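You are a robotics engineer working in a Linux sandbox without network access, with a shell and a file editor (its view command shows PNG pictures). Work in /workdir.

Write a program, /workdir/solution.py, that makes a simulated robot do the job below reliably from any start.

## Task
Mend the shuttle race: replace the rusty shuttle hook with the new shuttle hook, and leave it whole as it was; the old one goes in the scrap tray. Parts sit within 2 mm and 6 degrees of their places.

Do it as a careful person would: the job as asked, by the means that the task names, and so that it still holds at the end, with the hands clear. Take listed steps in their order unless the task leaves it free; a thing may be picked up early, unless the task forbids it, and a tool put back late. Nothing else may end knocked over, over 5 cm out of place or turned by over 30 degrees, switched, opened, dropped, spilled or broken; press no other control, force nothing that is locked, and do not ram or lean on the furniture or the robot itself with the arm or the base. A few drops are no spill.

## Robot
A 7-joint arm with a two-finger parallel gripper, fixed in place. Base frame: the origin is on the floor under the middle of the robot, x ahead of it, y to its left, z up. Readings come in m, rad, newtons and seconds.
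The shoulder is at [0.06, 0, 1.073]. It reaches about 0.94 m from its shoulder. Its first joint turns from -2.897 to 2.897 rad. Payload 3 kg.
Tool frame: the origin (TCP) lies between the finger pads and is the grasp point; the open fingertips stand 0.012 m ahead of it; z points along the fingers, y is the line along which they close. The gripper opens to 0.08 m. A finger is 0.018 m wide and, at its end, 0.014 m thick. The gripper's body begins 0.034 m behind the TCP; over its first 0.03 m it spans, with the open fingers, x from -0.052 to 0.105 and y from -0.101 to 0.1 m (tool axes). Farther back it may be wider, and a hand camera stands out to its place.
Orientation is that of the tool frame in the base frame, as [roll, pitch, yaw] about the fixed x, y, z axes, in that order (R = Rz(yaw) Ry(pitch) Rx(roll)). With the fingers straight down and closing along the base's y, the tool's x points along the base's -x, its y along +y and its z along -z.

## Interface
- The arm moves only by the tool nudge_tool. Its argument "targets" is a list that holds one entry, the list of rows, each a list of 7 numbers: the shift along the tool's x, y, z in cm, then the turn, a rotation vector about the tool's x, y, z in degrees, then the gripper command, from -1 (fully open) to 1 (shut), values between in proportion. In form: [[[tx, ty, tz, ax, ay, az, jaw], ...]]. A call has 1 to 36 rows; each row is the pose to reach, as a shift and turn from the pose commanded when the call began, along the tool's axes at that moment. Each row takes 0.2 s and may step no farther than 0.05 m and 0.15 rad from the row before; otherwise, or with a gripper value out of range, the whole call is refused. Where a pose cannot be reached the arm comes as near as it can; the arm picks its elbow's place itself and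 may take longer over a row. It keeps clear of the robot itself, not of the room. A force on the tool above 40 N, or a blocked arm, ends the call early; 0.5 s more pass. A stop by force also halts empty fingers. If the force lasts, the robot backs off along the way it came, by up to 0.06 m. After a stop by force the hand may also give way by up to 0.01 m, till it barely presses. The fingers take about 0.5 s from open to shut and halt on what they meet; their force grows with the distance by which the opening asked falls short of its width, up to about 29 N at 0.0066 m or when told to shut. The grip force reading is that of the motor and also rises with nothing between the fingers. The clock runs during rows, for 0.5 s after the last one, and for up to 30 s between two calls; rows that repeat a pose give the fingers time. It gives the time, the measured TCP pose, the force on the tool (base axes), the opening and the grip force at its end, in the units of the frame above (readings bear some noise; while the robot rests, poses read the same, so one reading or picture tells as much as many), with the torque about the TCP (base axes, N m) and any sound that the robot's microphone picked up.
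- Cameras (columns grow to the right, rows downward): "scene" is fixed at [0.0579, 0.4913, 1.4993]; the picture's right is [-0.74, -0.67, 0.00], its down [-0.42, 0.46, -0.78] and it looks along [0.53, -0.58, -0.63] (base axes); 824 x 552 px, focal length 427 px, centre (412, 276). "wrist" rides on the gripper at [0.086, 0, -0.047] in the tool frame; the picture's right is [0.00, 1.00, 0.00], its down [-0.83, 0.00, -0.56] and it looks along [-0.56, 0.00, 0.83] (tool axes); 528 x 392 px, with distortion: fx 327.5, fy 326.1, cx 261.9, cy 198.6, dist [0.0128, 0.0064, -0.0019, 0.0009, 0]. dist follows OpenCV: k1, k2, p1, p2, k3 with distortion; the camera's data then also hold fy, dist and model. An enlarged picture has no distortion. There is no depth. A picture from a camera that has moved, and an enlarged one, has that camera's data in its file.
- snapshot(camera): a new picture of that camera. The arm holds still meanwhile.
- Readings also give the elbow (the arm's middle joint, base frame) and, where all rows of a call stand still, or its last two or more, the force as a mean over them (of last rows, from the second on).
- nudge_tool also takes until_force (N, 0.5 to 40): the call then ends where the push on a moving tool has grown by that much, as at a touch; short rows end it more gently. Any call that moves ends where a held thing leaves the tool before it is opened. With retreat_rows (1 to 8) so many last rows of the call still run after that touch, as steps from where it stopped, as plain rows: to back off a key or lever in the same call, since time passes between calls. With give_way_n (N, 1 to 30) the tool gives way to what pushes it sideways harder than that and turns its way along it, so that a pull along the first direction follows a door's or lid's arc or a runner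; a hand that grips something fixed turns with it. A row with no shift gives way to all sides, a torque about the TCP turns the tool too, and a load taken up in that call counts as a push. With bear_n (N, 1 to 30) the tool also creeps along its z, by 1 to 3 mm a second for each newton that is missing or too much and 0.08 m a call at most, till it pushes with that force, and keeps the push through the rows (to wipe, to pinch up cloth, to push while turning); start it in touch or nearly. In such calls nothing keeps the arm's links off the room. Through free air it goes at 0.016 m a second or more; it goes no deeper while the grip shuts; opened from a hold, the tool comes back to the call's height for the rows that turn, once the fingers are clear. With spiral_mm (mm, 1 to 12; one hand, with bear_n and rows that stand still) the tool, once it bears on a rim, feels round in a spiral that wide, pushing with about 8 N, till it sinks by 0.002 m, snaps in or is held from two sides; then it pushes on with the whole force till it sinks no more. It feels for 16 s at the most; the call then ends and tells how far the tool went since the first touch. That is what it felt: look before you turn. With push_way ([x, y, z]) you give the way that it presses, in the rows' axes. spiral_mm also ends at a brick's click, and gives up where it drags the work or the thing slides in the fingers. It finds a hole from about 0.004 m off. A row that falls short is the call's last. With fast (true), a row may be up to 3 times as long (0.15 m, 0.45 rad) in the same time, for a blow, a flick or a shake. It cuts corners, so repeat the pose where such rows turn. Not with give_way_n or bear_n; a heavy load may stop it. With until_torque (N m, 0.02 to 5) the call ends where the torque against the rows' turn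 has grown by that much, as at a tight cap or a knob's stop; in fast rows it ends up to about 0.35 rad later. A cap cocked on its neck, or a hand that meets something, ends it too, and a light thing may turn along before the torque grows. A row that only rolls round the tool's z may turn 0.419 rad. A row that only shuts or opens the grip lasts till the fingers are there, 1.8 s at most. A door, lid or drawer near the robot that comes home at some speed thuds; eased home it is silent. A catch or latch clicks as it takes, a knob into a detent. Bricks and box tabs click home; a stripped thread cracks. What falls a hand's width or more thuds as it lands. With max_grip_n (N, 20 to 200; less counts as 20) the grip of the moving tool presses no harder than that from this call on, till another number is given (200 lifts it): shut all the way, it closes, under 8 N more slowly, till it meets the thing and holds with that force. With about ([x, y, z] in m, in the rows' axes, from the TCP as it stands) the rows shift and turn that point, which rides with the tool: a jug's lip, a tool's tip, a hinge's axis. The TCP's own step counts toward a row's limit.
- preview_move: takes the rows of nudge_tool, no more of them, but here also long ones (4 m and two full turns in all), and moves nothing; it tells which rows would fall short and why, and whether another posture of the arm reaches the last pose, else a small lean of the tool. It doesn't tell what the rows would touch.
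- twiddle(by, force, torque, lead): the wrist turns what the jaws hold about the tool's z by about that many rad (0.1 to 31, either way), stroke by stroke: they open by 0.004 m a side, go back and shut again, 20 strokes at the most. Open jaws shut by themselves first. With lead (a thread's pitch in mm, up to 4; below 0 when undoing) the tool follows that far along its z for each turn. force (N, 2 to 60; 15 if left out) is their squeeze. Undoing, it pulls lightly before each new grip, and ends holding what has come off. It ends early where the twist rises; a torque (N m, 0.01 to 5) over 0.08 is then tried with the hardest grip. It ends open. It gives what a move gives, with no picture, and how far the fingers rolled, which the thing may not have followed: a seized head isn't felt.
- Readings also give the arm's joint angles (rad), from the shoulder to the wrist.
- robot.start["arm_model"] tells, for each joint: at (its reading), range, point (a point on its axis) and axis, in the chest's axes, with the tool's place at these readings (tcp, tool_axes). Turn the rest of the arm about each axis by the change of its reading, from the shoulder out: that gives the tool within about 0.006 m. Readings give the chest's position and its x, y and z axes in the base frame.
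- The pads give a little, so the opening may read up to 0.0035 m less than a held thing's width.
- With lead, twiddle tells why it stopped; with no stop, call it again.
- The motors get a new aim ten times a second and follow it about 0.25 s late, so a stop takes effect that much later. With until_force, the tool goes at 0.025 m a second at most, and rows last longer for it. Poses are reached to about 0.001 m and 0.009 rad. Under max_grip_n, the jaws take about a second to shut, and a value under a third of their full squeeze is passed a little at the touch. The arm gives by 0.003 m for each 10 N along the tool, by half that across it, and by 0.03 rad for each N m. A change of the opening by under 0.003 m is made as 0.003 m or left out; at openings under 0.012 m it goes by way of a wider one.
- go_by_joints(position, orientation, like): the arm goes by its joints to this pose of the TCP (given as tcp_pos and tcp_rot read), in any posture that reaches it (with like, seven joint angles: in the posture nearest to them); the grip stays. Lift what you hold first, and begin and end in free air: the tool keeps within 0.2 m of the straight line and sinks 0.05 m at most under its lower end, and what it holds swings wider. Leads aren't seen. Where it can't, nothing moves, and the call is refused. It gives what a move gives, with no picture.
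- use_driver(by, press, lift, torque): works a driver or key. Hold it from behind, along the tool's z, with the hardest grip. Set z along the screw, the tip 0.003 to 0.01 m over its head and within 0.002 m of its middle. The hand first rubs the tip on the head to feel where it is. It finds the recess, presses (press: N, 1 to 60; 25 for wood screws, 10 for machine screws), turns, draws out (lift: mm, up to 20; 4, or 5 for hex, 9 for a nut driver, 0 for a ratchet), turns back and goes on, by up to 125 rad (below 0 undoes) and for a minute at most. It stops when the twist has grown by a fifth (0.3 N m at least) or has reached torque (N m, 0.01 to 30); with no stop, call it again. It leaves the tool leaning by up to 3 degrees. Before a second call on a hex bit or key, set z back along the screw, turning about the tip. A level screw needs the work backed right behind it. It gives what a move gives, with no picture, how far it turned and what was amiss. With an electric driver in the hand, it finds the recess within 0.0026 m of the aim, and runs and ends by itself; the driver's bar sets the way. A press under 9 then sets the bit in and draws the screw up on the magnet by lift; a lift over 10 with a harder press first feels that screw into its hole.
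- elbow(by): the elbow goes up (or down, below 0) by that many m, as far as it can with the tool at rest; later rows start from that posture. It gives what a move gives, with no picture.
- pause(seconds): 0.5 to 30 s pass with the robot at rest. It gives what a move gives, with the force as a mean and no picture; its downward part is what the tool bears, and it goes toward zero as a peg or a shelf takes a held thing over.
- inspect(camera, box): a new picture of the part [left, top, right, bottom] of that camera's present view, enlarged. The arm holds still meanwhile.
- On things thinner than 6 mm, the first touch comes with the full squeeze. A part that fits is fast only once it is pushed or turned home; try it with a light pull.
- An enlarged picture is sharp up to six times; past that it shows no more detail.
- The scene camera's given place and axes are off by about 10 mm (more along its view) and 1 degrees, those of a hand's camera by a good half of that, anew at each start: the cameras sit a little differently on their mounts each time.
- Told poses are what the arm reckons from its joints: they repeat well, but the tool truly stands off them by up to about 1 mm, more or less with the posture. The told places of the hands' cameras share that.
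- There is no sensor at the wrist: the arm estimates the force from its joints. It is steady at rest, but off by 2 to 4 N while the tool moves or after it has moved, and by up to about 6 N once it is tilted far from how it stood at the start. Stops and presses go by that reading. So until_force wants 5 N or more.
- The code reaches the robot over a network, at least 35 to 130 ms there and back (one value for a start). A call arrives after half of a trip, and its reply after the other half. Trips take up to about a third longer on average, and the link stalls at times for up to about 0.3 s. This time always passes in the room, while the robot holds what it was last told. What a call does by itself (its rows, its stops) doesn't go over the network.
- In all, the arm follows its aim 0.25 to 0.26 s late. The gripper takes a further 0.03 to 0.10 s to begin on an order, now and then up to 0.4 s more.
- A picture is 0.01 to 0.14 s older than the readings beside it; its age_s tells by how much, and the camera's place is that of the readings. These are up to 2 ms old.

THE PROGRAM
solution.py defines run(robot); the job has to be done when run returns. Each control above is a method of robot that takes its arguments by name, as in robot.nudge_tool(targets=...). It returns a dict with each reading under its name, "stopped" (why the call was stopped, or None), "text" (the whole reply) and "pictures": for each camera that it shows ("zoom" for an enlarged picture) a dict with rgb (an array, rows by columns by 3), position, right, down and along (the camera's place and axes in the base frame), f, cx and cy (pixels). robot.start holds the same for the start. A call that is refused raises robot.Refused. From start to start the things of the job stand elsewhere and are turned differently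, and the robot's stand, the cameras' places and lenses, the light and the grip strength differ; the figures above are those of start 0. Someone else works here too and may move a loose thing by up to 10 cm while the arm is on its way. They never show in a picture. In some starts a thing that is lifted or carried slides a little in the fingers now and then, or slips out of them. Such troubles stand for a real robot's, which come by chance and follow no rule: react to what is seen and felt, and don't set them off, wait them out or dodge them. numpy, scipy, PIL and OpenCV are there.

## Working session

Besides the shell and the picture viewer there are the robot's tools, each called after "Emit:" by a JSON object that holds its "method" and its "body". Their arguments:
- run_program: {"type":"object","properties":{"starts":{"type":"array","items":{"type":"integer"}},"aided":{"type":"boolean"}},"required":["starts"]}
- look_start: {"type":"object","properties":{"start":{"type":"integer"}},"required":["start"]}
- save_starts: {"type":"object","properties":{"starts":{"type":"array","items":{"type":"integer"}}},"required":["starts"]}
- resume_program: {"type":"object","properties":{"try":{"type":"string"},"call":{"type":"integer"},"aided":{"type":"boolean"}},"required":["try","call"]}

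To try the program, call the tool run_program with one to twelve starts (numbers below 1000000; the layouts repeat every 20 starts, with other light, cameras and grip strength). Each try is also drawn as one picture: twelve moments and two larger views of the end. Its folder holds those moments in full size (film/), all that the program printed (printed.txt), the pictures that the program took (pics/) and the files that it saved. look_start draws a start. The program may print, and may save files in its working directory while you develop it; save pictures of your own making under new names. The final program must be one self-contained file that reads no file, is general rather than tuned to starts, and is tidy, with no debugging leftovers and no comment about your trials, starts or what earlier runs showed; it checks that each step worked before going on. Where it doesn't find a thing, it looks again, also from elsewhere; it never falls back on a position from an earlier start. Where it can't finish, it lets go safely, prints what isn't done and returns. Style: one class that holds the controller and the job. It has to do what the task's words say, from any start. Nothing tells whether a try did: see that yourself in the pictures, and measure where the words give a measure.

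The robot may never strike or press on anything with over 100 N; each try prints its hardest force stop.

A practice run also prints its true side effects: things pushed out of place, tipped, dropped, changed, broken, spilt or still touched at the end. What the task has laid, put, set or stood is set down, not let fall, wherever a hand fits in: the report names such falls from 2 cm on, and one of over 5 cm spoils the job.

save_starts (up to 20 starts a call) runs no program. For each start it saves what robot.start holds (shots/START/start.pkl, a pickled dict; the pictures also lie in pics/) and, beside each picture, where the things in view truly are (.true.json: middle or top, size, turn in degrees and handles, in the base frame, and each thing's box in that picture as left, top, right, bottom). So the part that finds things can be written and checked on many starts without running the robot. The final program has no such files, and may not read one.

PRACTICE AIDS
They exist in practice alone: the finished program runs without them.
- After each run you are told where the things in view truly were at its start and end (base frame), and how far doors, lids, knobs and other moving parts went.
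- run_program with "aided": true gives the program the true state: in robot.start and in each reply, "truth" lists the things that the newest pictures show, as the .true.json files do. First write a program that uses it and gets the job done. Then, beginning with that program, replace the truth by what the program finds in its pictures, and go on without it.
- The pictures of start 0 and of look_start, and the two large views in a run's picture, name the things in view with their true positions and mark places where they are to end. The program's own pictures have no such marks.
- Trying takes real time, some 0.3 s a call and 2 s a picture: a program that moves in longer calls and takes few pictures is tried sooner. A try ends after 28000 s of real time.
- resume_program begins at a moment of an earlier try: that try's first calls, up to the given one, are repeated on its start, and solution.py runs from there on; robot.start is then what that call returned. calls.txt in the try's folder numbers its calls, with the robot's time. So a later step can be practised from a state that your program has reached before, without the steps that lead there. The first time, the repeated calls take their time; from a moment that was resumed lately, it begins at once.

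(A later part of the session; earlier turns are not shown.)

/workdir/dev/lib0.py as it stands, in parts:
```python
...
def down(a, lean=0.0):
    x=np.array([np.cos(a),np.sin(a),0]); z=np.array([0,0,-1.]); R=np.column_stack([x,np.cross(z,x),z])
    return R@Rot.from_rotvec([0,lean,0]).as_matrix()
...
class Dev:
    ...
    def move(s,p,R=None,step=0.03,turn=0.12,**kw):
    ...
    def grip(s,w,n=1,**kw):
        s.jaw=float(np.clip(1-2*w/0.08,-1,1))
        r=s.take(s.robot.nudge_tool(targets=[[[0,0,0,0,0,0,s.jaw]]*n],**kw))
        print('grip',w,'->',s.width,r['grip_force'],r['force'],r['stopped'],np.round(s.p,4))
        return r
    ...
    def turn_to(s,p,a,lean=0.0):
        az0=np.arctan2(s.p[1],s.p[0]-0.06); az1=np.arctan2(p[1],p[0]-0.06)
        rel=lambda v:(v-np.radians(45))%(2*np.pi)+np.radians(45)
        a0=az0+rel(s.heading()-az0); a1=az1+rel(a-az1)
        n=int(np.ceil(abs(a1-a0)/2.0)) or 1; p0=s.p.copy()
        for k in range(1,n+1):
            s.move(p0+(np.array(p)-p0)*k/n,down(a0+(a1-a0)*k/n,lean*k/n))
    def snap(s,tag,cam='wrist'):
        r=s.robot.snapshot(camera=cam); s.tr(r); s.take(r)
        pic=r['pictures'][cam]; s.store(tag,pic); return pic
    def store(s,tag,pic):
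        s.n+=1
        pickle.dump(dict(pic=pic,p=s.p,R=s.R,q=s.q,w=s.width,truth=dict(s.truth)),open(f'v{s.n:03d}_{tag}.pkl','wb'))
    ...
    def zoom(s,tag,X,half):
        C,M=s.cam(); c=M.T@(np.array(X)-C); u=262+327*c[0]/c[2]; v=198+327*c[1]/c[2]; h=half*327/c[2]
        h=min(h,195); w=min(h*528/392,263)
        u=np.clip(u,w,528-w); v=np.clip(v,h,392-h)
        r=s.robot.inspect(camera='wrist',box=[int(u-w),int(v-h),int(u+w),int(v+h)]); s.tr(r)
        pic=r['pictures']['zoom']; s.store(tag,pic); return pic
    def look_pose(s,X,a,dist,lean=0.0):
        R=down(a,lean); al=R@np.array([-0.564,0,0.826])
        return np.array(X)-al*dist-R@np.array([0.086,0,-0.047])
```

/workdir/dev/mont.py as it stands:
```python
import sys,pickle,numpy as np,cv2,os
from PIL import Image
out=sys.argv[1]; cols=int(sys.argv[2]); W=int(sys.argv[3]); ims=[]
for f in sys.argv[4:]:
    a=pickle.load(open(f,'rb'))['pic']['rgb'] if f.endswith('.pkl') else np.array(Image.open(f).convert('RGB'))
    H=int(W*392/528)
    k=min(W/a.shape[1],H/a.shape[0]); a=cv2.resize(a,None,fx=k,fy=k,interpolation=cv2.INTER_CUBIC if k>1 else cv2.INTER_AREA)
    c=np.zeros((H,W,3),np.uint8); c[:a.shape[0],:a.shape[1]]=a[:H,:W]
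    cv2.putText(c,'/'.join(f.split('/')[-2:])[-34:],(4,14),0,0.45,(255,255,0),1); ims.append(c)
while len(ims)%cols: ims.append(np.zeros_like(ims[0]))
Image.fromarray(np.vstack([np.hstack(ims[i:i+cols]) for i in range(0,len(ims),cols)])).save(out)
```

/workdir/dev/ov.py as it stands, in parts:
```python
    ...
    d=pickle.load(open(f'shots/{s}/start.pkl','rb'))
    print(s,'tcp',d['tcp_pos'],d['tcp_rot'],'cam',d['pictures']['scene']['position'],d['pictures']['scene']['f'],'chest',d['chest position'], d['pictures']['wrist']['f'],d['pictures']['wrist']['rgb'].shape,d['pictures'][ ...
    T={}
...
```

```bash
cd /workdir; head -48 runs/006_start11/printed.txt | cut -c1-420 | sed 's/ q \[.*\]//' ; ls runs/006_start11; python3 dev/mont.py dev/a.png 3 560 runs/006_start11/v0{01,02,03,04,05,06,10,11,12}*.pkl; python3 dev/mont.py dev/b.png 3 560 runs/006_start11/v0{07,08,09,13,14,15}*.pkl
```

```text
0 [[0.0, -0.1, 0.0], [0.0, -0.1, -0.1], [1.2, 0.2, -0.2], [1.2, 0.2, -0.1], [1.2, 0.2, -0.2], [1.2, 0.2, -0.2], [1.2, 0.2, -0.2], [1.2, 0.2, -0.2], [-0.2, 0.1, -0.2], [-0.1, 0.1, -0.2], [-0.1, 0.1, -0.2], [-0.1, 0.1, -0.2], [-1.6, 0.0, -0.1], [-0.0, -0.0, -0.6], [-0.8, -0.1, -0.2], [-0.3, -0.0, -0.7]]
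1 [[-0.5, -0.0, -0.6], [0.3, 0.9, -0.3], [0.4, 0.8, -0.4], [0.4, 0.8, -0.3], [-0.4, 1.3, -0.5], [-0.4, 1.3, -0.4], [-0.4, 1.3, -0.4], [0.5, 0.6, -0.2], [0.4, 0.7, -0.2], [-0.4, -0.0, -0.5], [-0.4, 0.1, -0.4], [-0.4, -0.0, -0.4], [0.4, -0.6, -0.3], [0.3, -0.5, -0.3], [0.3, -0.6, -0.3], [-0.3, 0.2, -0.5]]
2 [[-0.3, 0.1, -0.5], [-0.3, 0.2, -0.5], [-0.3, 0.1, 0.7], [-0.3, 0.1, 0.7], [-0.3, 0.1, 0.7], [-0.3, 0.1, 0.7], [-0.3, 0.1, 0.7], [-0.3, 0.1, 0.7], [-0.3, -0.0, -0.6], [-0.3, 0.1, -0.5], [-0.3, 0.1, -0.5], [-0.3, 0.1, -0.5], [-0.3, 0.1, -1.4], [-0.3, 0.1, -1.3], [-0.2, 0.2, -0.1], [-0.2, 0.2, -0.2]]
every row is in reach
every row is in reach
grip 0.036 -> 0.0363 0.1 [-0.2, -0.3, -0.6] None [0.1175 0.7007 0.9003]
move [0.1183 0.7005 0.85  ] err mm [-0.1 -0.4  0.2] deg [-0.1   0.22  0.27] F [-0.1, -0.6, 0.8] w 0.0363 
move [0.1183 0.7005 0.834 ] err mm [ 0.   0.7 -0.1] deg [ 0.1  -0.11 -0.19] F [-0.2, -0.4, -0.6] w 0.0363 
grip 0.0 -> 0.0195 32.8 [-0.1, -0.5, -0.9] None [0.1183 0.7014 0.8341]
move [0.1183 0.7005 0.86  ] err mm [ 0.3 -0.6  0.1] deg [-0.03 -0.   -0.08] F [-1.5, -0.8, -3.3] w 0.0195 
move [0.1183 0.7005 0.89  ] err mm [ 0.5 -0.2 -0.8] deg [-0.21 -0.01 -0.08] F [-1.0, 0.0, -1.9] w 0.0195 
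move [0.21 0.61 0.89] err mm [-0.6  0.6  0. ] deg [-0.1   0.11 -0.08] F [-1.7, 0.3, 0.1] w 0.0195 
move [0.21  0.61  0.805] err mm [0.1 0.5 0.3] deg [ 0.23 -0.39  0.38] F [-0.4, 0.1, -0.5] w 0.0195 
move [0.21  0.61  0.785] err mm [ 0.1  0.5 11.1] deg [ 0.21 -0.16 -0.13] F [-1.3, -1.4, 1.6] w 0.0195 stopped in row 8: the force on the tool changed by as much as was asked; the commanded pose now lies on the row's line, as far along as the tool got
grip 0.036 -> 0.0364 0.1 [-0.9, -0.7, -0.4] None [0.2101 0.6105 0.796 ]
move [0.21 0.61 0.9 ] err mm [ 0.3 -0.8 -0.2] deg [ 0.02  0.   -0.08] F [-1.8, 0.1, -0.6] w 0.0364 
grip 0.08 -> 0.0797 0.1 [-2.1, 0.5, -0.4] None [0.2105 0.6095 0.8999]
move [0.1183 0.7005 0.9   ] err mm [-0.2  0.   0.7] deg [-0.1   0.11  0.32] F [-1.3, 0.6, -0.4] w 0.0797 
move [0.1183 0.7005 0.85  ] err mm [-0.2 -0.3 -0.4] deg [-0.21  0.1  -0.31] F [-0.2, -1.0, -0.3] w 0.0797 
move [0.1183 0.7005 0.823 ] err mm [ 0.6  0.8 -0.3] deg [ 0.11 -0.28  0.21] F [-0.9, -0.9, -0.2] w 0.0797 
grip 0.0 -> 0.0573 33.1 [-0.9, -1.7, 0.0] None [0.1187 0.7006 0.8238]
move [0.1183 0.7005 0.86  ] err mm [-0.3  0.  -0.7] deg [ 0.03 -0.11  0.21] F [-1.6, -0.4, -1.7] w 0.0573 
move [0.1183 0.7005 0.89  ] err mm [ 0.1 -0.2 -0.1] deg [ 0.42  0.31 -0.31] F [-0.5, 0.0, -2.3] w 0.0573 
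move [0.243 0.53  0.89 ] err mm [0.1 0.1 0.9] deg [-0.19 -0.24 -0.02] F [-1.4, 0.9, -0.9] w 0.0573 
move [0.243 0.53  0.805] err mm [ 0.4  0.3 -0.4] deg [ 0.08  0.18 -0.02] F [-2.5, -0.6, -0.5] w 0.0573 
move [0.243 0.53  0.785] err mm [0.4 0.  4.3] deg [-0.03  0.17 -0.02] F [-1.9, -0.1, 1.1] w 0.0573 stopped in row 10: the force on the tool changed by as much as was asked; the commanded pose now lies on the row's line, as far along as the tool got
grip 0.08 -> 0.0799 0.1 [-2.8, -0.8, 0.5] None [0.2434 0.5299 0.7893]
move [0.243 0.53  0.9  ] err mm [-0.8 -0.1  0.1] deg [-0.19 -0.3  -0.02] F [-0.8, -0.2, -1.3] w 0.0799 
grip 0.08 -> 0.0799 0.1 [-1.2, 0.0, -1.2] None [0.2423 0.5301 0.8999]
move [0.1169 0.7004 0.8969] err mm [-0.4 -0.1  0.7] deg [-0.21  0.1   0.32] F [-1.5, -0.1, 0.2] w 0.0799 
move [0.1182 0.7019 0.8969] err mm [0.2 0.  0. ] deg [ 0.39  0.23 -0.32] F [-0.5, -1.7, -0.6] w 0.0799 
move [0.1197 0.7006 0.8969] err mm [-0.1 -0.1 -0.4] deg [ 0.1  -0.17  0.01] F [-0.7, -1.4, -0.2] w 0.0799 
move [0.119  0.7005 0.8982] err mm [-0.1  0.3  0.8] deg [-0.28 -0.11  0.36] F [-1.4, -0.2, 0.1] w 0.0799 
move [0.1183 0.7005 0.9   ] err mm [-0.6 -0.3 -0.3] deg [ 0.21 -0.1   0.09] F [-0.9, 0.0, -0.3] w 0.0799 
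grip 0.02 -> 0.0202 0.0 [-1.0, 0.3, -0.3] None [0.118  0.7001 0.8998]
move [0.1183 0.7005 0.85  ] err mm [ 0.4 -0.6 -0.5] deg [-0.11  0.28 -0.02] F [-0.9, -0.1, -0.5] w 0.0202 
move [0.1183 0.7005 0.832 ] err mm [-0.2  0.2  0.7] deg [ 0.21 -0.1  -0.14] F [-1.2, -0.9, 0.6] w 0.0202 
grip 0.0 -> 0.0035 32.9 [-0.8, -0.9, 0.5] None [0.1183 0.7008 0.8327]
move [0.1183 0.7005 0.86  ] err mm [-0.2  0.9 -0.4] deg [-0.37 -0.25 -0.02] F [-0.4, -1.1, -1.0] w 0.0035 
move [0.1183 0.7005 0.89  ] err mm [ 0.  -0.9 -1.2] deg [-0.1   0.17 -0.02] F [-1.2, -1.4, -1.4] w 0.0035 
move [0.151 0.547 0.89 ] err mm [ 0.  -0.8  0.2] deg [ 0.31  0.13 -0.02] F [-2.3, 0.1, -1.3] w 0.0035 
move [0.151 0.547 0.81 ] err mm [-0.2  0.8  0.1] deg [-0.02 -0.17 -0.02] F [-0.6, -0.8, -1.7] w 0.0035 
move [0.151 0.547 0.785] err mm [-0.4  0.4 15.4] deg [-0.2  -0.18 -0.02] F [-1.4, -0.3, -0.7] w 0.0035 stopped in row 7: the force on the tool changed by as much as was asked; the commanded pose now lies on the row's line, as far along as the tool got
grip 0.02 -> 0.0195 0.1 [-1.3, -0.4, -0.8] None [0.1506 0.5474 0.8004]
move [0.151 0.547 0.9  ] err mm [ 0.8 -0.8 -0.2] deg [ 0.2   0.13 -0.02] F [-1.3, -1.6, -0.9] w 0.0195 
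grip 0.08 -> 0.0799 0.1 [-1.5, -1.4, -0.5] None [0.1519 0.5463 0.9003]
move [0.1169 0.7004 0.8969] err mm [-0.2  0.1 -0.3] deg [-0.1   0.11  0.09] F [0.5, 0.3, -0.7] w 0.0799 
move [0.1182 0.7019 0.8969] err mm [-0.   0.6  0.3] deg [-0.    0.02 -0.32] F [-1.7, -0.2, -0.1] w 0.0799 
calls.txt
film
film.png
pics
printed.txt
solution.py
v001_bob_grip.pkl
v002_bob_up.pkl
v003_bob_down.pkl
v004_ring_grip.pkl
v005_ring_up.pkl
v006_ring_down.pkl
v007_rusty.pkl
v008_rusty.pkl
v009_rusty.pkl
v010_hook_grip.pkl
v011_hook_up.pkl
v012_hook_down.pkl
v013_cup.pkl
v014_cup.pkl
v015_cup.pkl
```

View /workdir/dev/a.png

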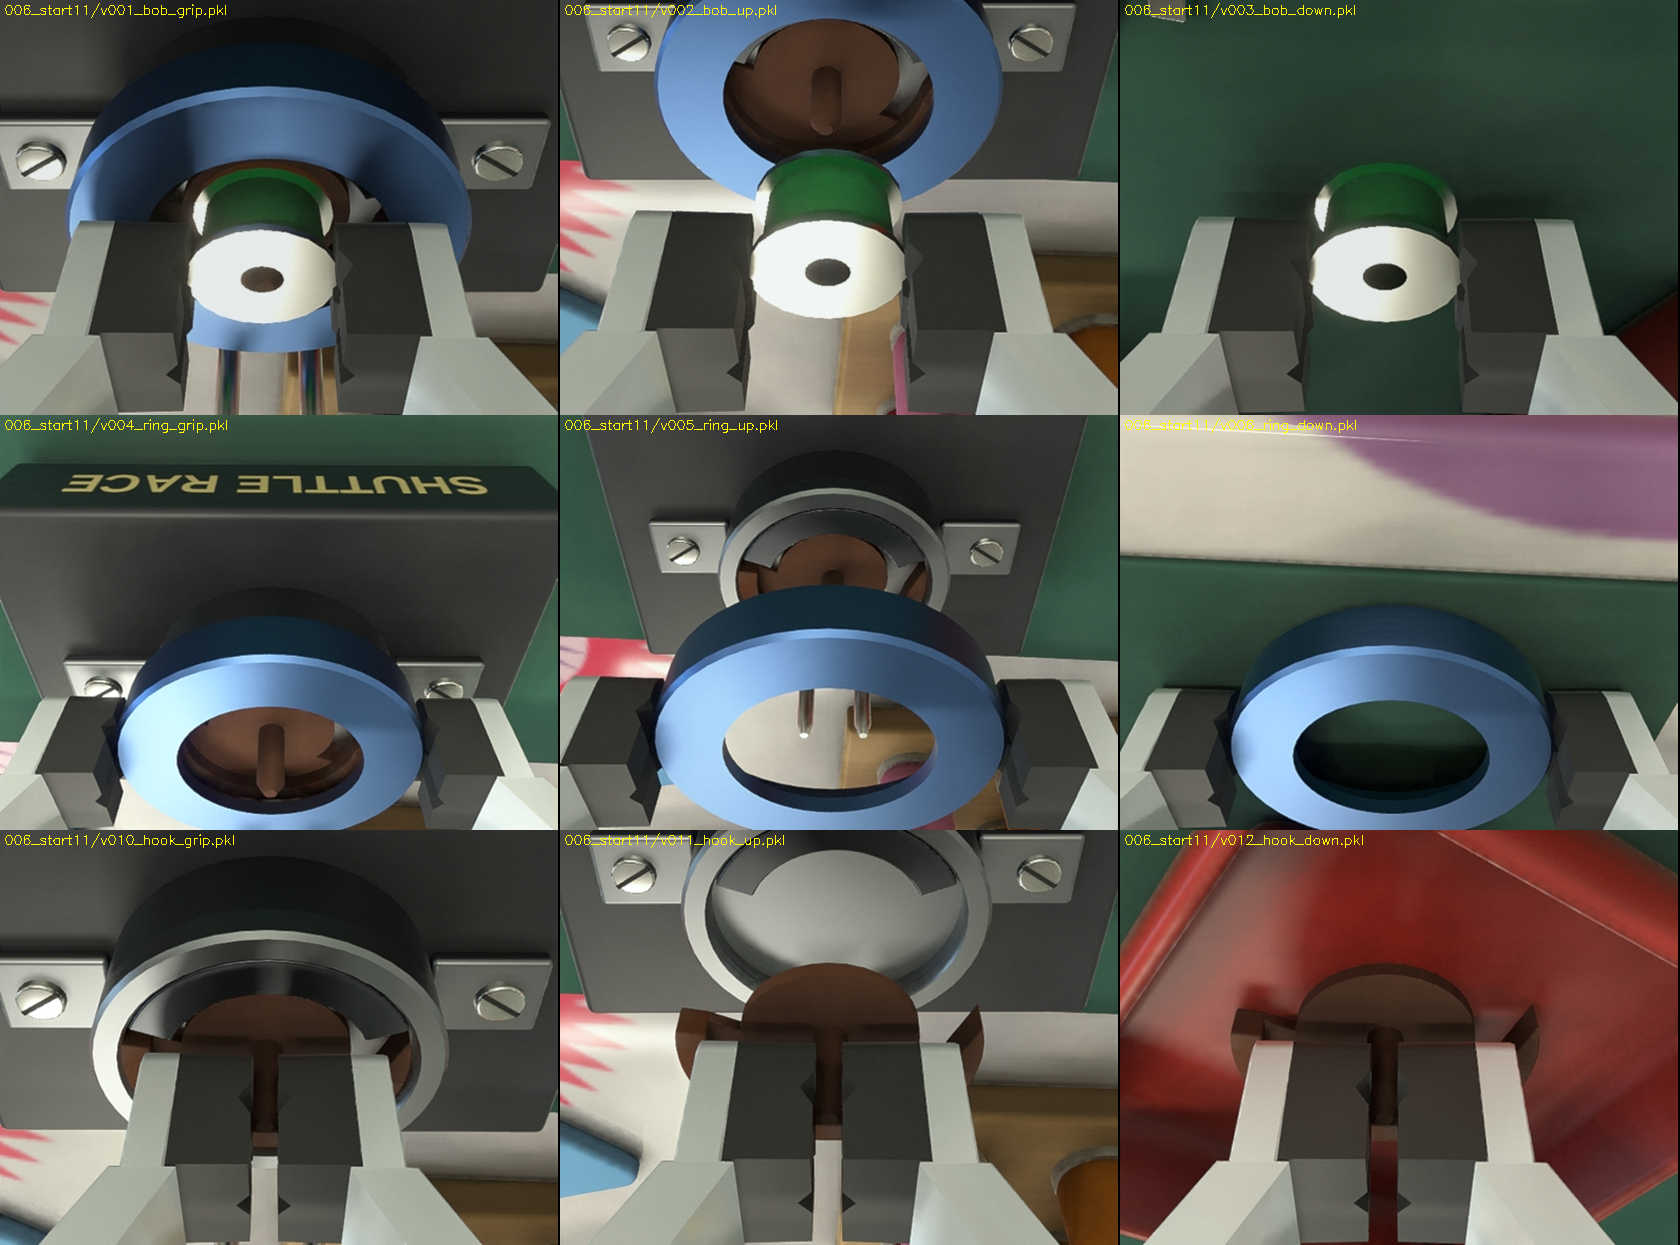

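View /workdir/dev/b.png

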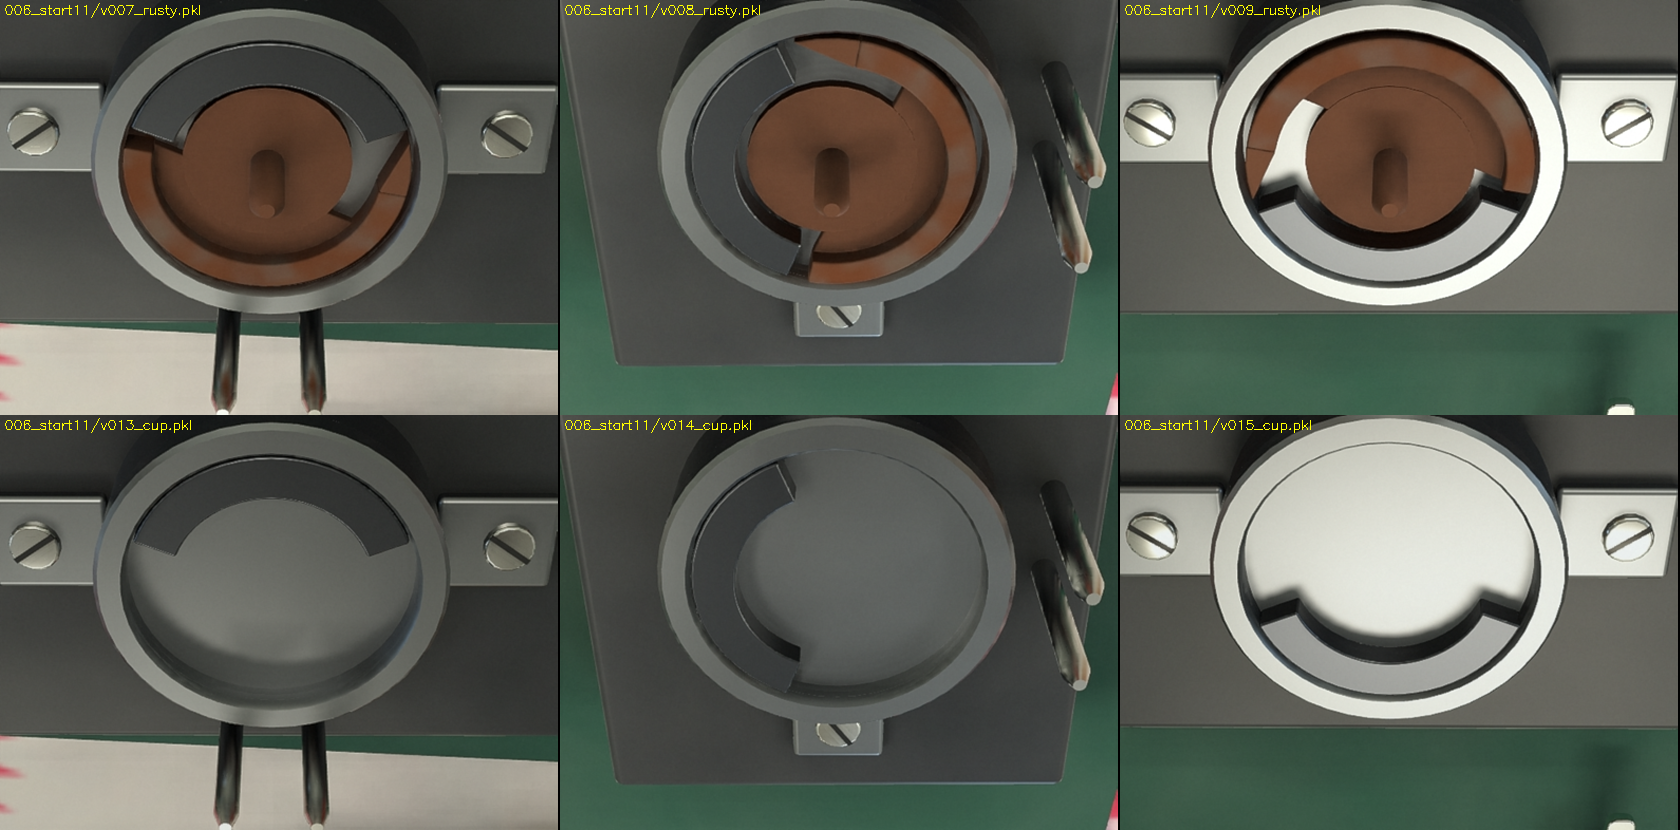

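```bash
cd /workdir; cat > dev/geo.py <<'E'
import pickle,glob,numpy as np,cv2
from scipy.spatial.transform import Rotation as Rot
from scipy.optimize import least_squares
from scipy.ndimage import map_coordinates
from PIL import Image
def load(f):
    d=pickle.load(open(glob.glob(f)[0],'rb')); p=d['pic']; d['C']=np.array(p['position']); d['M']=Rot.from_matrix(np.column_stack([p['right'],p['down'],p['along']])).as_matrix()
    d['img']=cv2.GaussianBlur(p['rgb'].astype('f4'),(0,0),1.0); d['name']=f; return d
def proj(d,X,cal):
    p=d['pic']; C=d['C']+d['M']@cal[:3]; M=d['M']@Rot.from_rotvec(cal[3:6]).as_matrix()
    c=(X-C)@M; k=1+(cal[6] if len(cal)>6 else 0)
    return np.stack([p['cx']+k*p['f']*c[...,0]/c[...,2],p['cy']+k*p.get('fy',p['f'])*c[...,1]/c[...,2]],-1)
def arc(r,z,a0=0,a1=360,n=72,c=(0,0)):
    t=np.radians(a0+(a1-a0)*(np.arange(n)+.5)/n)
    return np.stack([c[0]+r*np.cos(t),c[1]+r*np.sin(t),z+0*t],-1),np.stack([-np.sin(t),np.cos(t),0*t],-1)
def seg(a,b,n=12):
    a=np.array(a,float);b=np.array(b,float);t=((np.arange(n)+.5)/n)[:,None]
    return a+(b-a)*t,np.tile((b-a)/np.linalg.norm(b-a),(n,1))
def edges(d,uv,nrm,reach):
    k=np.arange(-reach-1,reach+1.01,0.5); tn=np.stack([-nrm[:,1],nrm[:,0]],-1)
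    prof=0
    for o in (-1.5,0,1.5):
        P=uv[:,None]+nrm[:,None]*k[None,:,None]+o*tn[:,None]
        prof=prof+cv2.remap(d['img'],P[...,0].astype('f4'),P[...,1].astype('f4'),cv2.INTER_LINEAR,borderMode=cv2.BORDER_REPLICATE)/3
    g=np.linalg.norm(prof[:,2:]-prof[:,:-2],axis=-1); k=k[1:-1]
    sc=g*np.exp(-0.5*(k/(0.7*reach))**2); pk=(g[:,1:-1]>=g[:,2:])&(g[:,1:-1]>=g[:,:-2])
    i=np.argmax(sc[:,1:-1]*pk,1)+1; r=np.arange(len(i)); a,b,c=g[r,i-1],g[r,i],g[r,i+1]
    off=k[i]+0.25*(a-c)/np.minimum(a-2*b+c,-1e-6)
    H,W=d['img'].shape[:2]
    ok=pk[r,i-1]&(b>3)&(uv[:,0]>3)&(uv[:,1]>3)&(uv[:,0]<W-4)&(uv[:,1]<H-4)
    return np.where(ok,off,0),ok
def ortho(d,cal,c,z,half,res,psi=0):
    g=np.arange(-half,half,res); X,Y=np.meshgrid(g,-g); cs,sn=np.cos(psi),np.sin(psi)
    uv=proj(d,np.stack([c[0]+cs*X-sn*Y,c[1]+sn*X+cs*Y,z+0*X],-1),cal).astype('f4')
    return cv2.remap(d['pic']['rgb'],uv[...,0],uv[...,1],cv2.INTER_CUBIC)
def fit(views,model,par,free,reaches=(25,15,8,5,3,3),prior={}):
    par=dict(par)
    for reach in reaches:
        obs=[]
        for d in views:
            X,T,cal=model(d,par); uv=proj(d,X,cal); t=proj(d,X+T*1e-4,cal)-uv; t/=np.linalg.norm(t,axis=1,keepdims=True)
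            n=np.stack([-t[:,1],t[:,0]],-1); off,ok=edges(d,uv,n,reach); obs.append((uv+n*off[:,None],n,ok))
        def res(v):
            q=dict(par); q.update(zip(free,v)); out=[]
            for d,(e,n,ok) in zip(views,obs):
                X,T,cal=model(d,q); out.append((((proj(d,X,cal)-e)*n).sum(1))[ok])
            out.append([ (q[k]-m)/s for k,(m,s) in prior.items()])
            return np.concatenate(out)
        r=least_squares(res,[par[k] for k in free],loss='cauchy',f_scale=max(0.5,reach/6),diff_step=None,max_nfev=15)
        par.update(zip(free,r.x))
    print('mad',np.median(np.abs(r.fun)),len(r.fun)); return par
def draw(d,model,par):
    X,T,cal=model(d,par); im=cv2.resize(d['pic']['rgb'],None,fx=1.5,fy=1.5,interpolation=cv2.INTER_CUBIC)
    for u,v in proj(d,X,cal): cv2.circle(im,(int(((u+.5)*1.5-.5)*16),int(((v+.5)*1.5-.5)*16)),18,(255,0,0),-1,cv2.LINE_AA,4)
    return im
def grid(ims,cols,f):
    while len(ims)%cols: ims.append(np.zeros_like(ims[0]))
    Image.fromarray(np.vstack([np.hstack(ims[i:i+cols]) for i in range(0,len(ims),cols)])).save(f)
E
cat > dev/g1.py <<'E'
from geo import *
V=[load(f'../runs/004_start11/v00{k}*') for k in (2,4,6,8)]+[load(f'../runs/005_start11/v0{k}*') for k in ('08','09','10')]+[load('../runs/006_start11/v004*')]
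for i,d in enumerate(V): d['k']='a' if i<4 else 'b' if i<7 else 'c'
print({k:v for k,v in V[1]['pic'].items() if k!='rgb'},V[1]['pic']['rgb'].shape)
def model(d,p):
    cal=np.array([p['c0']/1e3,p['c1']/1e3,p['c2']/1e3,p['c3']/100,p['c4']/100,p['c5']/100,p['cf']/100])
    k=d['k']; L=[arc(p['ri'],p['z']),arc(p['ro'],p['z'])]
    if k=='b': L+=[arc(p['rb'],p['zb'],c=(p['bx'],p['by']),n=40),arc(p['rh'],p['zb'],c=(p['bx'],p['by']),n=20)]
    X=np.vstack([l[0] for l in L]);T=np.vstack([l[1] for l in L])
    return (X+[p['x'+k],p['y'+k],777])/1e3,T,cal
par=dict(c0=0,c1=0,c2=0,c3=0,c4=0,c5=0,cf=0,ri=17.5,ro=28,z=44,xa=118,ya=700.7,xb=118,yb=700.5,xc=118,yc=700.5,rb=10.25,rh=3,zb=50,bx=0,by=0)
par=fit(V,model,par,['c0','c1','c2','c3','c4','c5','ri','ro','z','xa','ya','xb','yb','xc','yc','rb','rh','zb','bx','by'],prior={**{f'c{i}':(0,1) for i in range(3)},**{f'c{i}':(0,.2) for i in range(3,6)}})
print({k:round(float(v),2) for k,v in par.items()})
grid([draw(V[i],model,par) for i in (1,2,4,7)],2,'a.png')
E
cd dev; time python3 g1.py
```

```text
{'position': array([0.2016, 0.705 , 0.9445]), 'right': array([ 0.0465, -0.9989, -0.0032]), 'down': array([-0.8255, -0.0402,  0.563 ]), 'along': array([-0.5625, -0.0235, -0.8265]), 'f': 736.9, 'cx': 264.0, 'cy': 199.6, 'age_s': 0.035} (393, 528, 3)
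mad 0.962495289309445 1220
{'c0': 1.14, 'c1': 6.29, 'c2': -0.06, 'c3': 0.13, 'c4': 0.32, 'c5': -0.47, 'cf': 0.0, 'ri': 17.29, 'ro': 28.65, 'z': 46.55, 'xa': 116.88, 'ya': 700.96, 'xb': 116.86, 'yb': 700.83, 'xc': 114.77, 'yc': 701.13, 'rb': 11.0, 'rh': 1.74, 'zb': 55.24, 'bx': -0.13, 'by': 0.07}
real	0m2.467s
user	0m3.562s
sys	0m0.152s
```

View /workdir/dev/a.png

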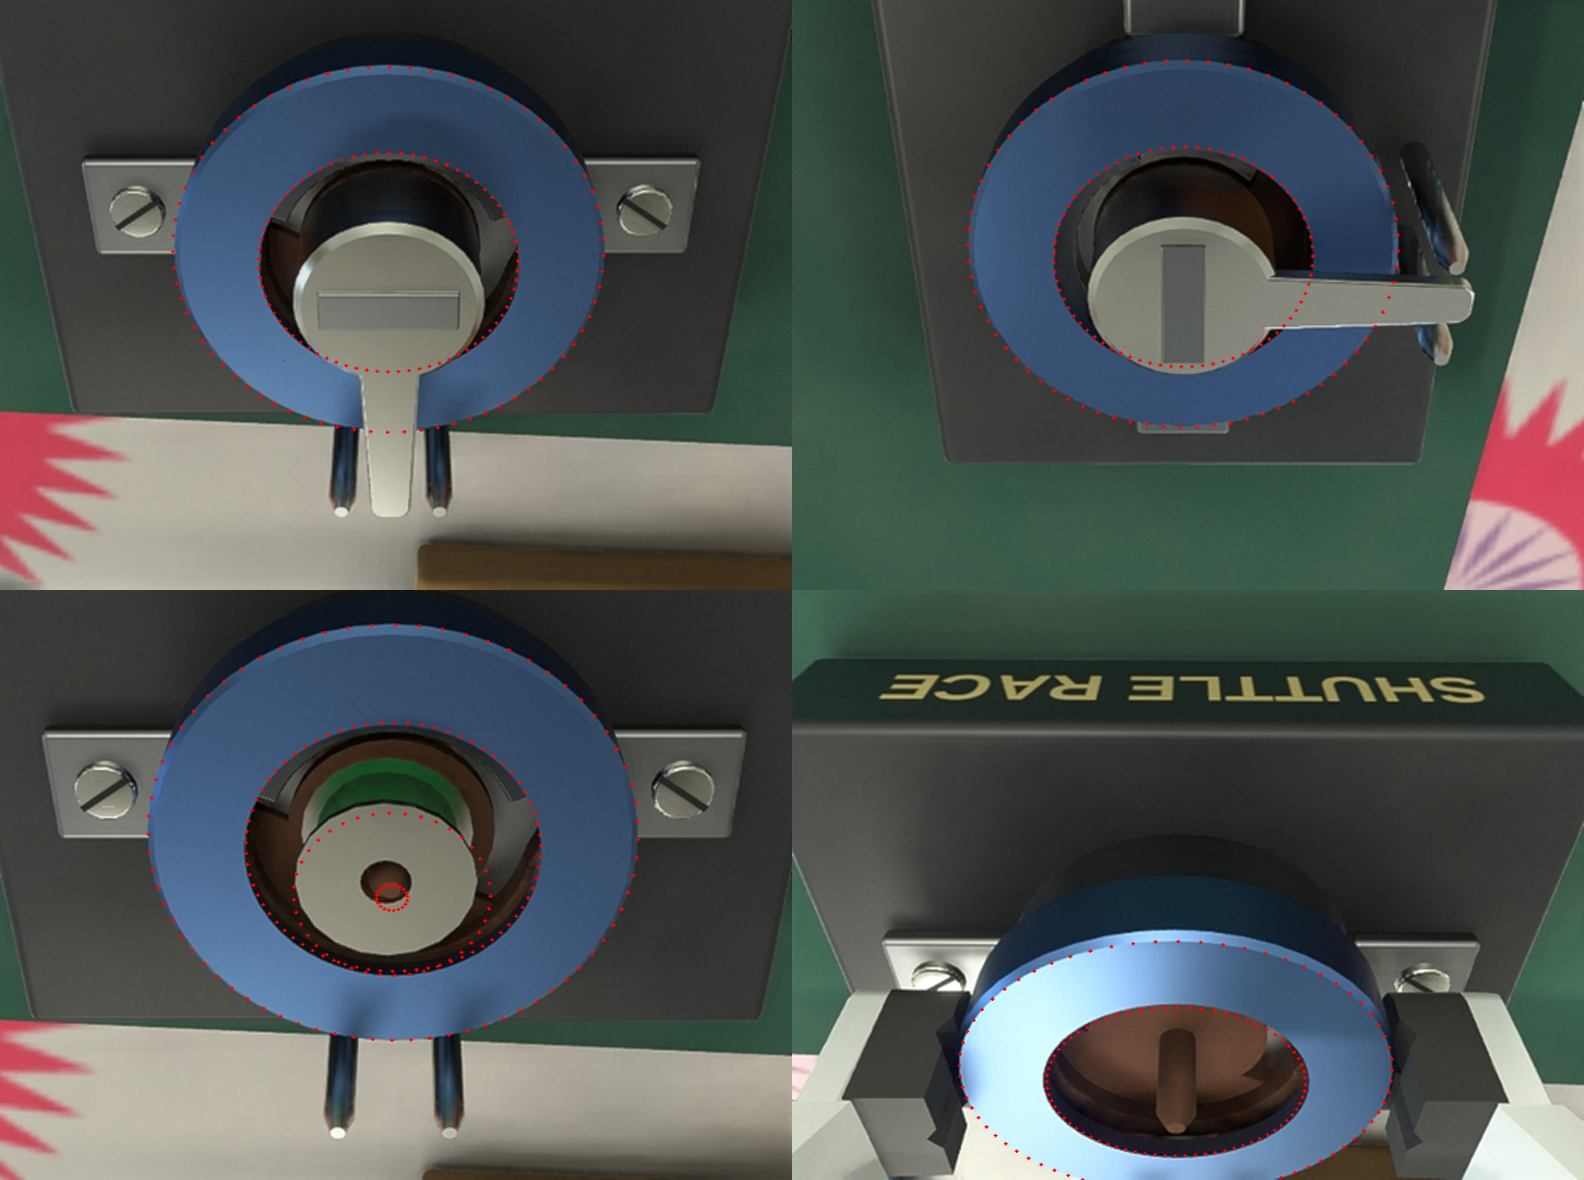

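```bash
cd /workdir; cat > dev/e4.py <<'E'
def run(robot):
    s=Dev(robot)
    B=np.array([0.1183,0.7005,0.818]); psi=np.radians(93)
    a=psi-np.pi/2; R=down(a)
    P=lambda z,X=B:np.array([X[0],X[1],z])
    def szoom(tag,X,half):
        p=robot.start_scene if False else SC
        c=np.array(X)-p['position']; z=c@p['along']; u=p['cx']+p['f']*(c@p['right'])/z; v=p['cy']+p['f']*(c@p['down'])/z; h=half*p['f']/z
        r=robot.inspect(camera='scene',box=[int(u-h*1.5),int(v-h),int(u+h*1.5),int(v+h)]); s.store(tag,r['pictures']['zoom'])
    SC=robot.snapshot(camera='scene')['pictures']['scene']
    s.jaw=-1
    for da,dist,lean in ((0,0.15,0),(0,0.28,0),(0,0.16,0.45),(0,0.16,-0.4),(-90,0.15,0),(-90,0.16,0.4),(-180,0.15,0),(-180,0.26,0),(-180,0.16,-0.35)):
        aa=a+np.radians(da)
        s.turn_to(s.look_pose(B,aa,dist,lean),aa,lean); s.zoom('cal',B,0.045)
    s.turn_to(P(0.92),a)
    s.move([0.2,0.67,0.92],R)
    s.zoom('fr',s.p+s.R@[0.004,0.047,0.002],0.015); s.zoom('fl',s.p+s.R@[0.004,-0.047,0.002],0.015); s.snap('open')
    s.grip(0.0,4); s.zoom('shut',s.p+s.R@[0.004,0,0.002],0.015)
    s.grip(0.08,3)
    for tag,X,half in (('case',[0.217,0.754,0.785],0.028),('bob',[0.211,0.61,0.785],0.018),('ring',[0.243,0.53,0.785],0.036),('hook',[0.253,0.655,0.782],0.026)):
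        for da in (0,-90,-180):
            aa=a+np.radians(da); s.turn_to(s.look_pose(X,aa,0.16),aa); s.zoom(tag,X,half)
        s.turn_to(s.p+[0,0,0.02],a)
    for tag,X,zg,w in (('case',[0.2255,0.7546],0.796,0.04),('ring',[0.2434,0.53],0.7905,0.08),('bob',[0.2105,0.61],0.796,0.036)):
        s.grip(w,3); s.move(P(0.85,X),R); s.move(P(zg,X),R,step=0.01); s.grip(0,4); s.move(P(0.92,X),R)
        Q=np.array([0.2,0.55,1.05]); s.move(Q,R); s.move(Q,R@Rot.from_rotvec([0,1.45,0]).as_matrix()); szoom('under_'+tag,s.p,0.045)
        s.move(Q,R); s.move(P(0.92,X),R); s.move(P(zg+0.01,X),R); s.move(P(zg-0.005,X),R,step=0.002,until_force=6); s.grip(w,3); s.move(P(0.88,X),R)
E
cat dev/lib0.py dev/e4.py > solution.py
```

```text
(no output)
```

Emit:
{"method": "resume_program", "body": {"try": "runs/006_start11", "call": 111, "aided": true}}

```text
start 11: the program ran to its end; ended at 288 s after 102 calls; force stops 0; side effects: none; picture: runs/007_start11/film.png
truly, at the start (base frame, m): race block middle [0.118, 0.701, 0.804], turned 93.0 degrees; new shuttle hook middle [0.253, 0.655, 0.784], turned -87.0 degrees; race ring middle [0.118, 0.701, 0.816], turned 93.0 degrees; bobbin case middle [0.106, 0.7, 0.823], turned 93.0 degrees; rusty shuttle hook middle [0.114, 0.7, 0.82], turned 93.0 degrees; race scrap top [0.151, 0.547, 0.781], turned -30.0 degrees; scrap tray middle [0.151, 0.547, 0.787], turned -30.0 degrees; thread spool middle [-0.006, 0.566, 0.809], turned -88.0 degrees; thread spool middle [-0.054, 0.518, 0.809], turned -9.0 degrees; thread spool middle [-0.006, 0.614, 0.809], turned -136.0 degrees; thread spool middle [-0.054, 0.566, 0.809], turned -171.0 degrees; spool rack middle [-0.03, 0.59, 0.798], turned -90.0 degrees
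truly, at the end (base frame, m): race block middle [0.118, 0.7, 0.804], turned 93.0 degrees; new shuttle hook middle [0.253, 0.655, 0.784], turned -87.0 degrees; green bobbin middle [0.211, 0.61, 0.783], turned 95.0 degrees; race ring middle [0.241, 0.53, 0.782], turned 97.0 degrees; bobbin case middle [0.213, 0.753, 0.785], turned 94.0 degrees; rusty shuttle hook middle [0.115, 0.7, 0.82], turned 94.0 degrees; race scrap top [0.151, 0.547, 0.781], turned -30.0 degrees; scrap tray middle [0.151, 0.547, 0.787], turned -30.0 degrees; thread spool middle [-0.006, 0.614, 0.809], turned -136.0 degrees; thread spool middle [-0.006, 0.566, 0.809], turned -88.0 degrees; thread spool middle [-0.006, 0.662, 0.809], turned 18.0 degrees; spool rack middle [-0.03, 0.59, 0.798], turned -90.0 degrees; thread spool middle [-0.054, 0.662, 0.809], turned 135.0 degrees; tailor's chalk middle [-0.019, 0.78, 0.778], turned -70.0 degrees; button middle [-0.138, 0.657, 0.777], turned -34.0 degrees; lid middle [-0.17, 0.515, 0.844], turned -90.0 degrees
m [-0.8  0.  -0.2] deg [ 0.1  -0.11  0.21] F [-1.1, -2.1, -0.9] w 0.0568 q [ 0.99  0.51  0.23  2.16 -0.24  0.48 -1.79] 
move [0.2434 0.53   0.7855] err mm [-0.2  0.1  4.7] deg [ 0.1  -0.11 -0.31] F [-1.5, -1.9, -0.1] w 0.0568 q [ 1.02  0.54  0.2   2.16 -0.23  0.46 -1.79] stopped in row 7: the force on the tool changed by as much as was asked; the commanded pose now lies on the row's line, as far along as the tool got
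grip 0.08 -> 0.0798 0.0 [-1.0, -1.8, -0.8] None [0.2433 0.53   0.7901]
move [0.2434 0.53   0.88  ] err mm [-0.2  0.6  0.1] deg [-0.31 -0.19 -0.19] F [-0.9, -1.1, -0.9] w 0.0798 q [ 0.96  0.34  0.28  2.18 -0.16  0.65 -1.84] 
grip 0.036 -> 0.0363 0.1 [-0.8, -1.4, -0.8] None [0.2431 0.5307 0.88  ]
move [0.2105 0.61   0.85  ] err mm [1.4 0.9 0.5] deg [-0.03  0.17  0.09] F [-1.4, -1.6, -0.3] w 0.0363 q [ 1.06  0.56  0.28  1.91 -0.22  0.7  -1.73] 
move [0.2105 0.61   0.796 ] err mm [-0.1 -1.2  0.1] deg [-0.03  0.17  0.09] F [-0.8, -0.2, -0.1] w 0.0363 q [ 1.1   0.66  0.23  1.9  -0.24  0.61 -1.71] 
grip 0 -> 0.0195 32.6 [-0.6, -0.6, -0.4] None [0.2104 0.6087 0.796 ]
move [0.2105 0.61   0.92  ] err mm [-0.2  0.3  0.1] deg [ 0.03  0.12 -0.42] F [-1.4, -1.3, -1.6] w 0.0195 q [ 1.04  0.44  0.31  1.9  -0.18  0.83 -1.74] 
move [0.2  0.55 1.05] err mm [-0.4 -0.4 -0.2] deg [ 0.04 -0.4   0.04] F [-0.3, 0.4, -1.2] w 0.0195 q [ 0.96  0.08  0.37  2.03 -0.04  1.03 -1.84] 
move [0.2  0.55 1.05] err mm [ 0.2 -0.5 -0.8] deg [ 0.15 -0.11  0.35] F [-2.0, 1.9, -1.5] w 0.0195 q [ 1.33  0.26  0.38  2.14 -1.51  1.6  -0.75] 
move [0.2  0.55 1.05] err mm [-0.3  0.7  0.1] deg [-0.03  0.23 -0.42] F [-0.1, -0.3, -0.3] w 0.0195 q [ 0.98  0.09  0.35  2.02 -0.03  1.04 -1.84] 
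move [0.2105 0.61   0.92  ] err mm [ 0.  -1.   0.3] deg [-0.03 -0.    0.09] F [-1.4, -0.8, 0.1] w 0.0195 q [ 1.05  0.43  0.3   1.91 -0.17  0.83 -1.76] 
move [0.2105 0.61   0.806 ] err mm [0.3 0.5 0.1] deg [0.09 0.   0.21] F [-0.9, -1.7, 0.0] w 0.0195 q [ 1.08  0.65  0.26  1.9  -0.26  0.63 -1.7 ] 
move [0.2105 0.61   0.791 ] err mm [0.2 0.3 3.7] deg [-0.03 -0.    0.21] F [-1.5, -1.0, 0.2] w 0.0195 q [ 1.08  0.67  0.25  1.89 -0.27  0.61 -1.69] stopped in row 8: the force on the tool changed by as much as was asked; the commanded pose now lies on the row's line, as far along as the tool got
grip 0.036 -> 0.0364 0.0 [-1.2, -1.4, 0.1] None [0.2098 0.6109 0.795 ]
move [0.2105 0.61   0.88  ] err mm [-0.6 -0.1 -0.3] deg [ 0.1  -0.11 -0.31] F [-1.5, -1.5, -0.6] w 0.0364 q [ 1.03  0.51  0.31  1.92 -0.22  0.75 -1.72]
```

```bash
cd /workdir; wc -l runs/006_start11/calls.txt; sed -n '1,2p;108,113p;$p' runs/006_start11/calls.txt; tail -1 runs/007_start11/calls.txt; ls runs/007_start11 | tr '\n' ' '; python3 dev/mont.py dev/a.png 3 560 runs/007_start11/v*under*.pkl runs/007_start11/v0{10,11,13,01,03,04}*.pkl
```

```text
145 runs/006_start11/calls.txt
1 3.5 s nudge_tool
2 7.0 s nudge_tool
108 114.0 s nudge_tool
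109 115.6 s nudge_tool
110 118.3 s nudge_tool
111 118.4 s inspect
112 119.8 s nudge_tool
113 121.2 s nudge_tool
145 172.2 s nudge_tool
213 287.9 s nudge_tool
calls.txt film film.png pics printed.txt solution.py v001_cal.pkl v002_cal.pkl v003_cal.pkl v004_cal.pkl v005_cal.pkl v006_cal.pkl v007_cal.pkl v008_cal.pkl v009_cal.pkl v010_fr.pkl v011_fl.pkl v012_open.pkl v013_shut.pkl v014_case.pkl v015_case.pkl v016_case.pkl v017_bob.pkl v018_bob.pkl v019_bob.pkl v020_ring.pkl v021_ring.pkl v022_ring.pkl v023_hook.pkl v024_hook.pkl v025_hook.pkl v026_under_case.pkl v027_under_ring.pkl v028_under_bob.pkl 
```

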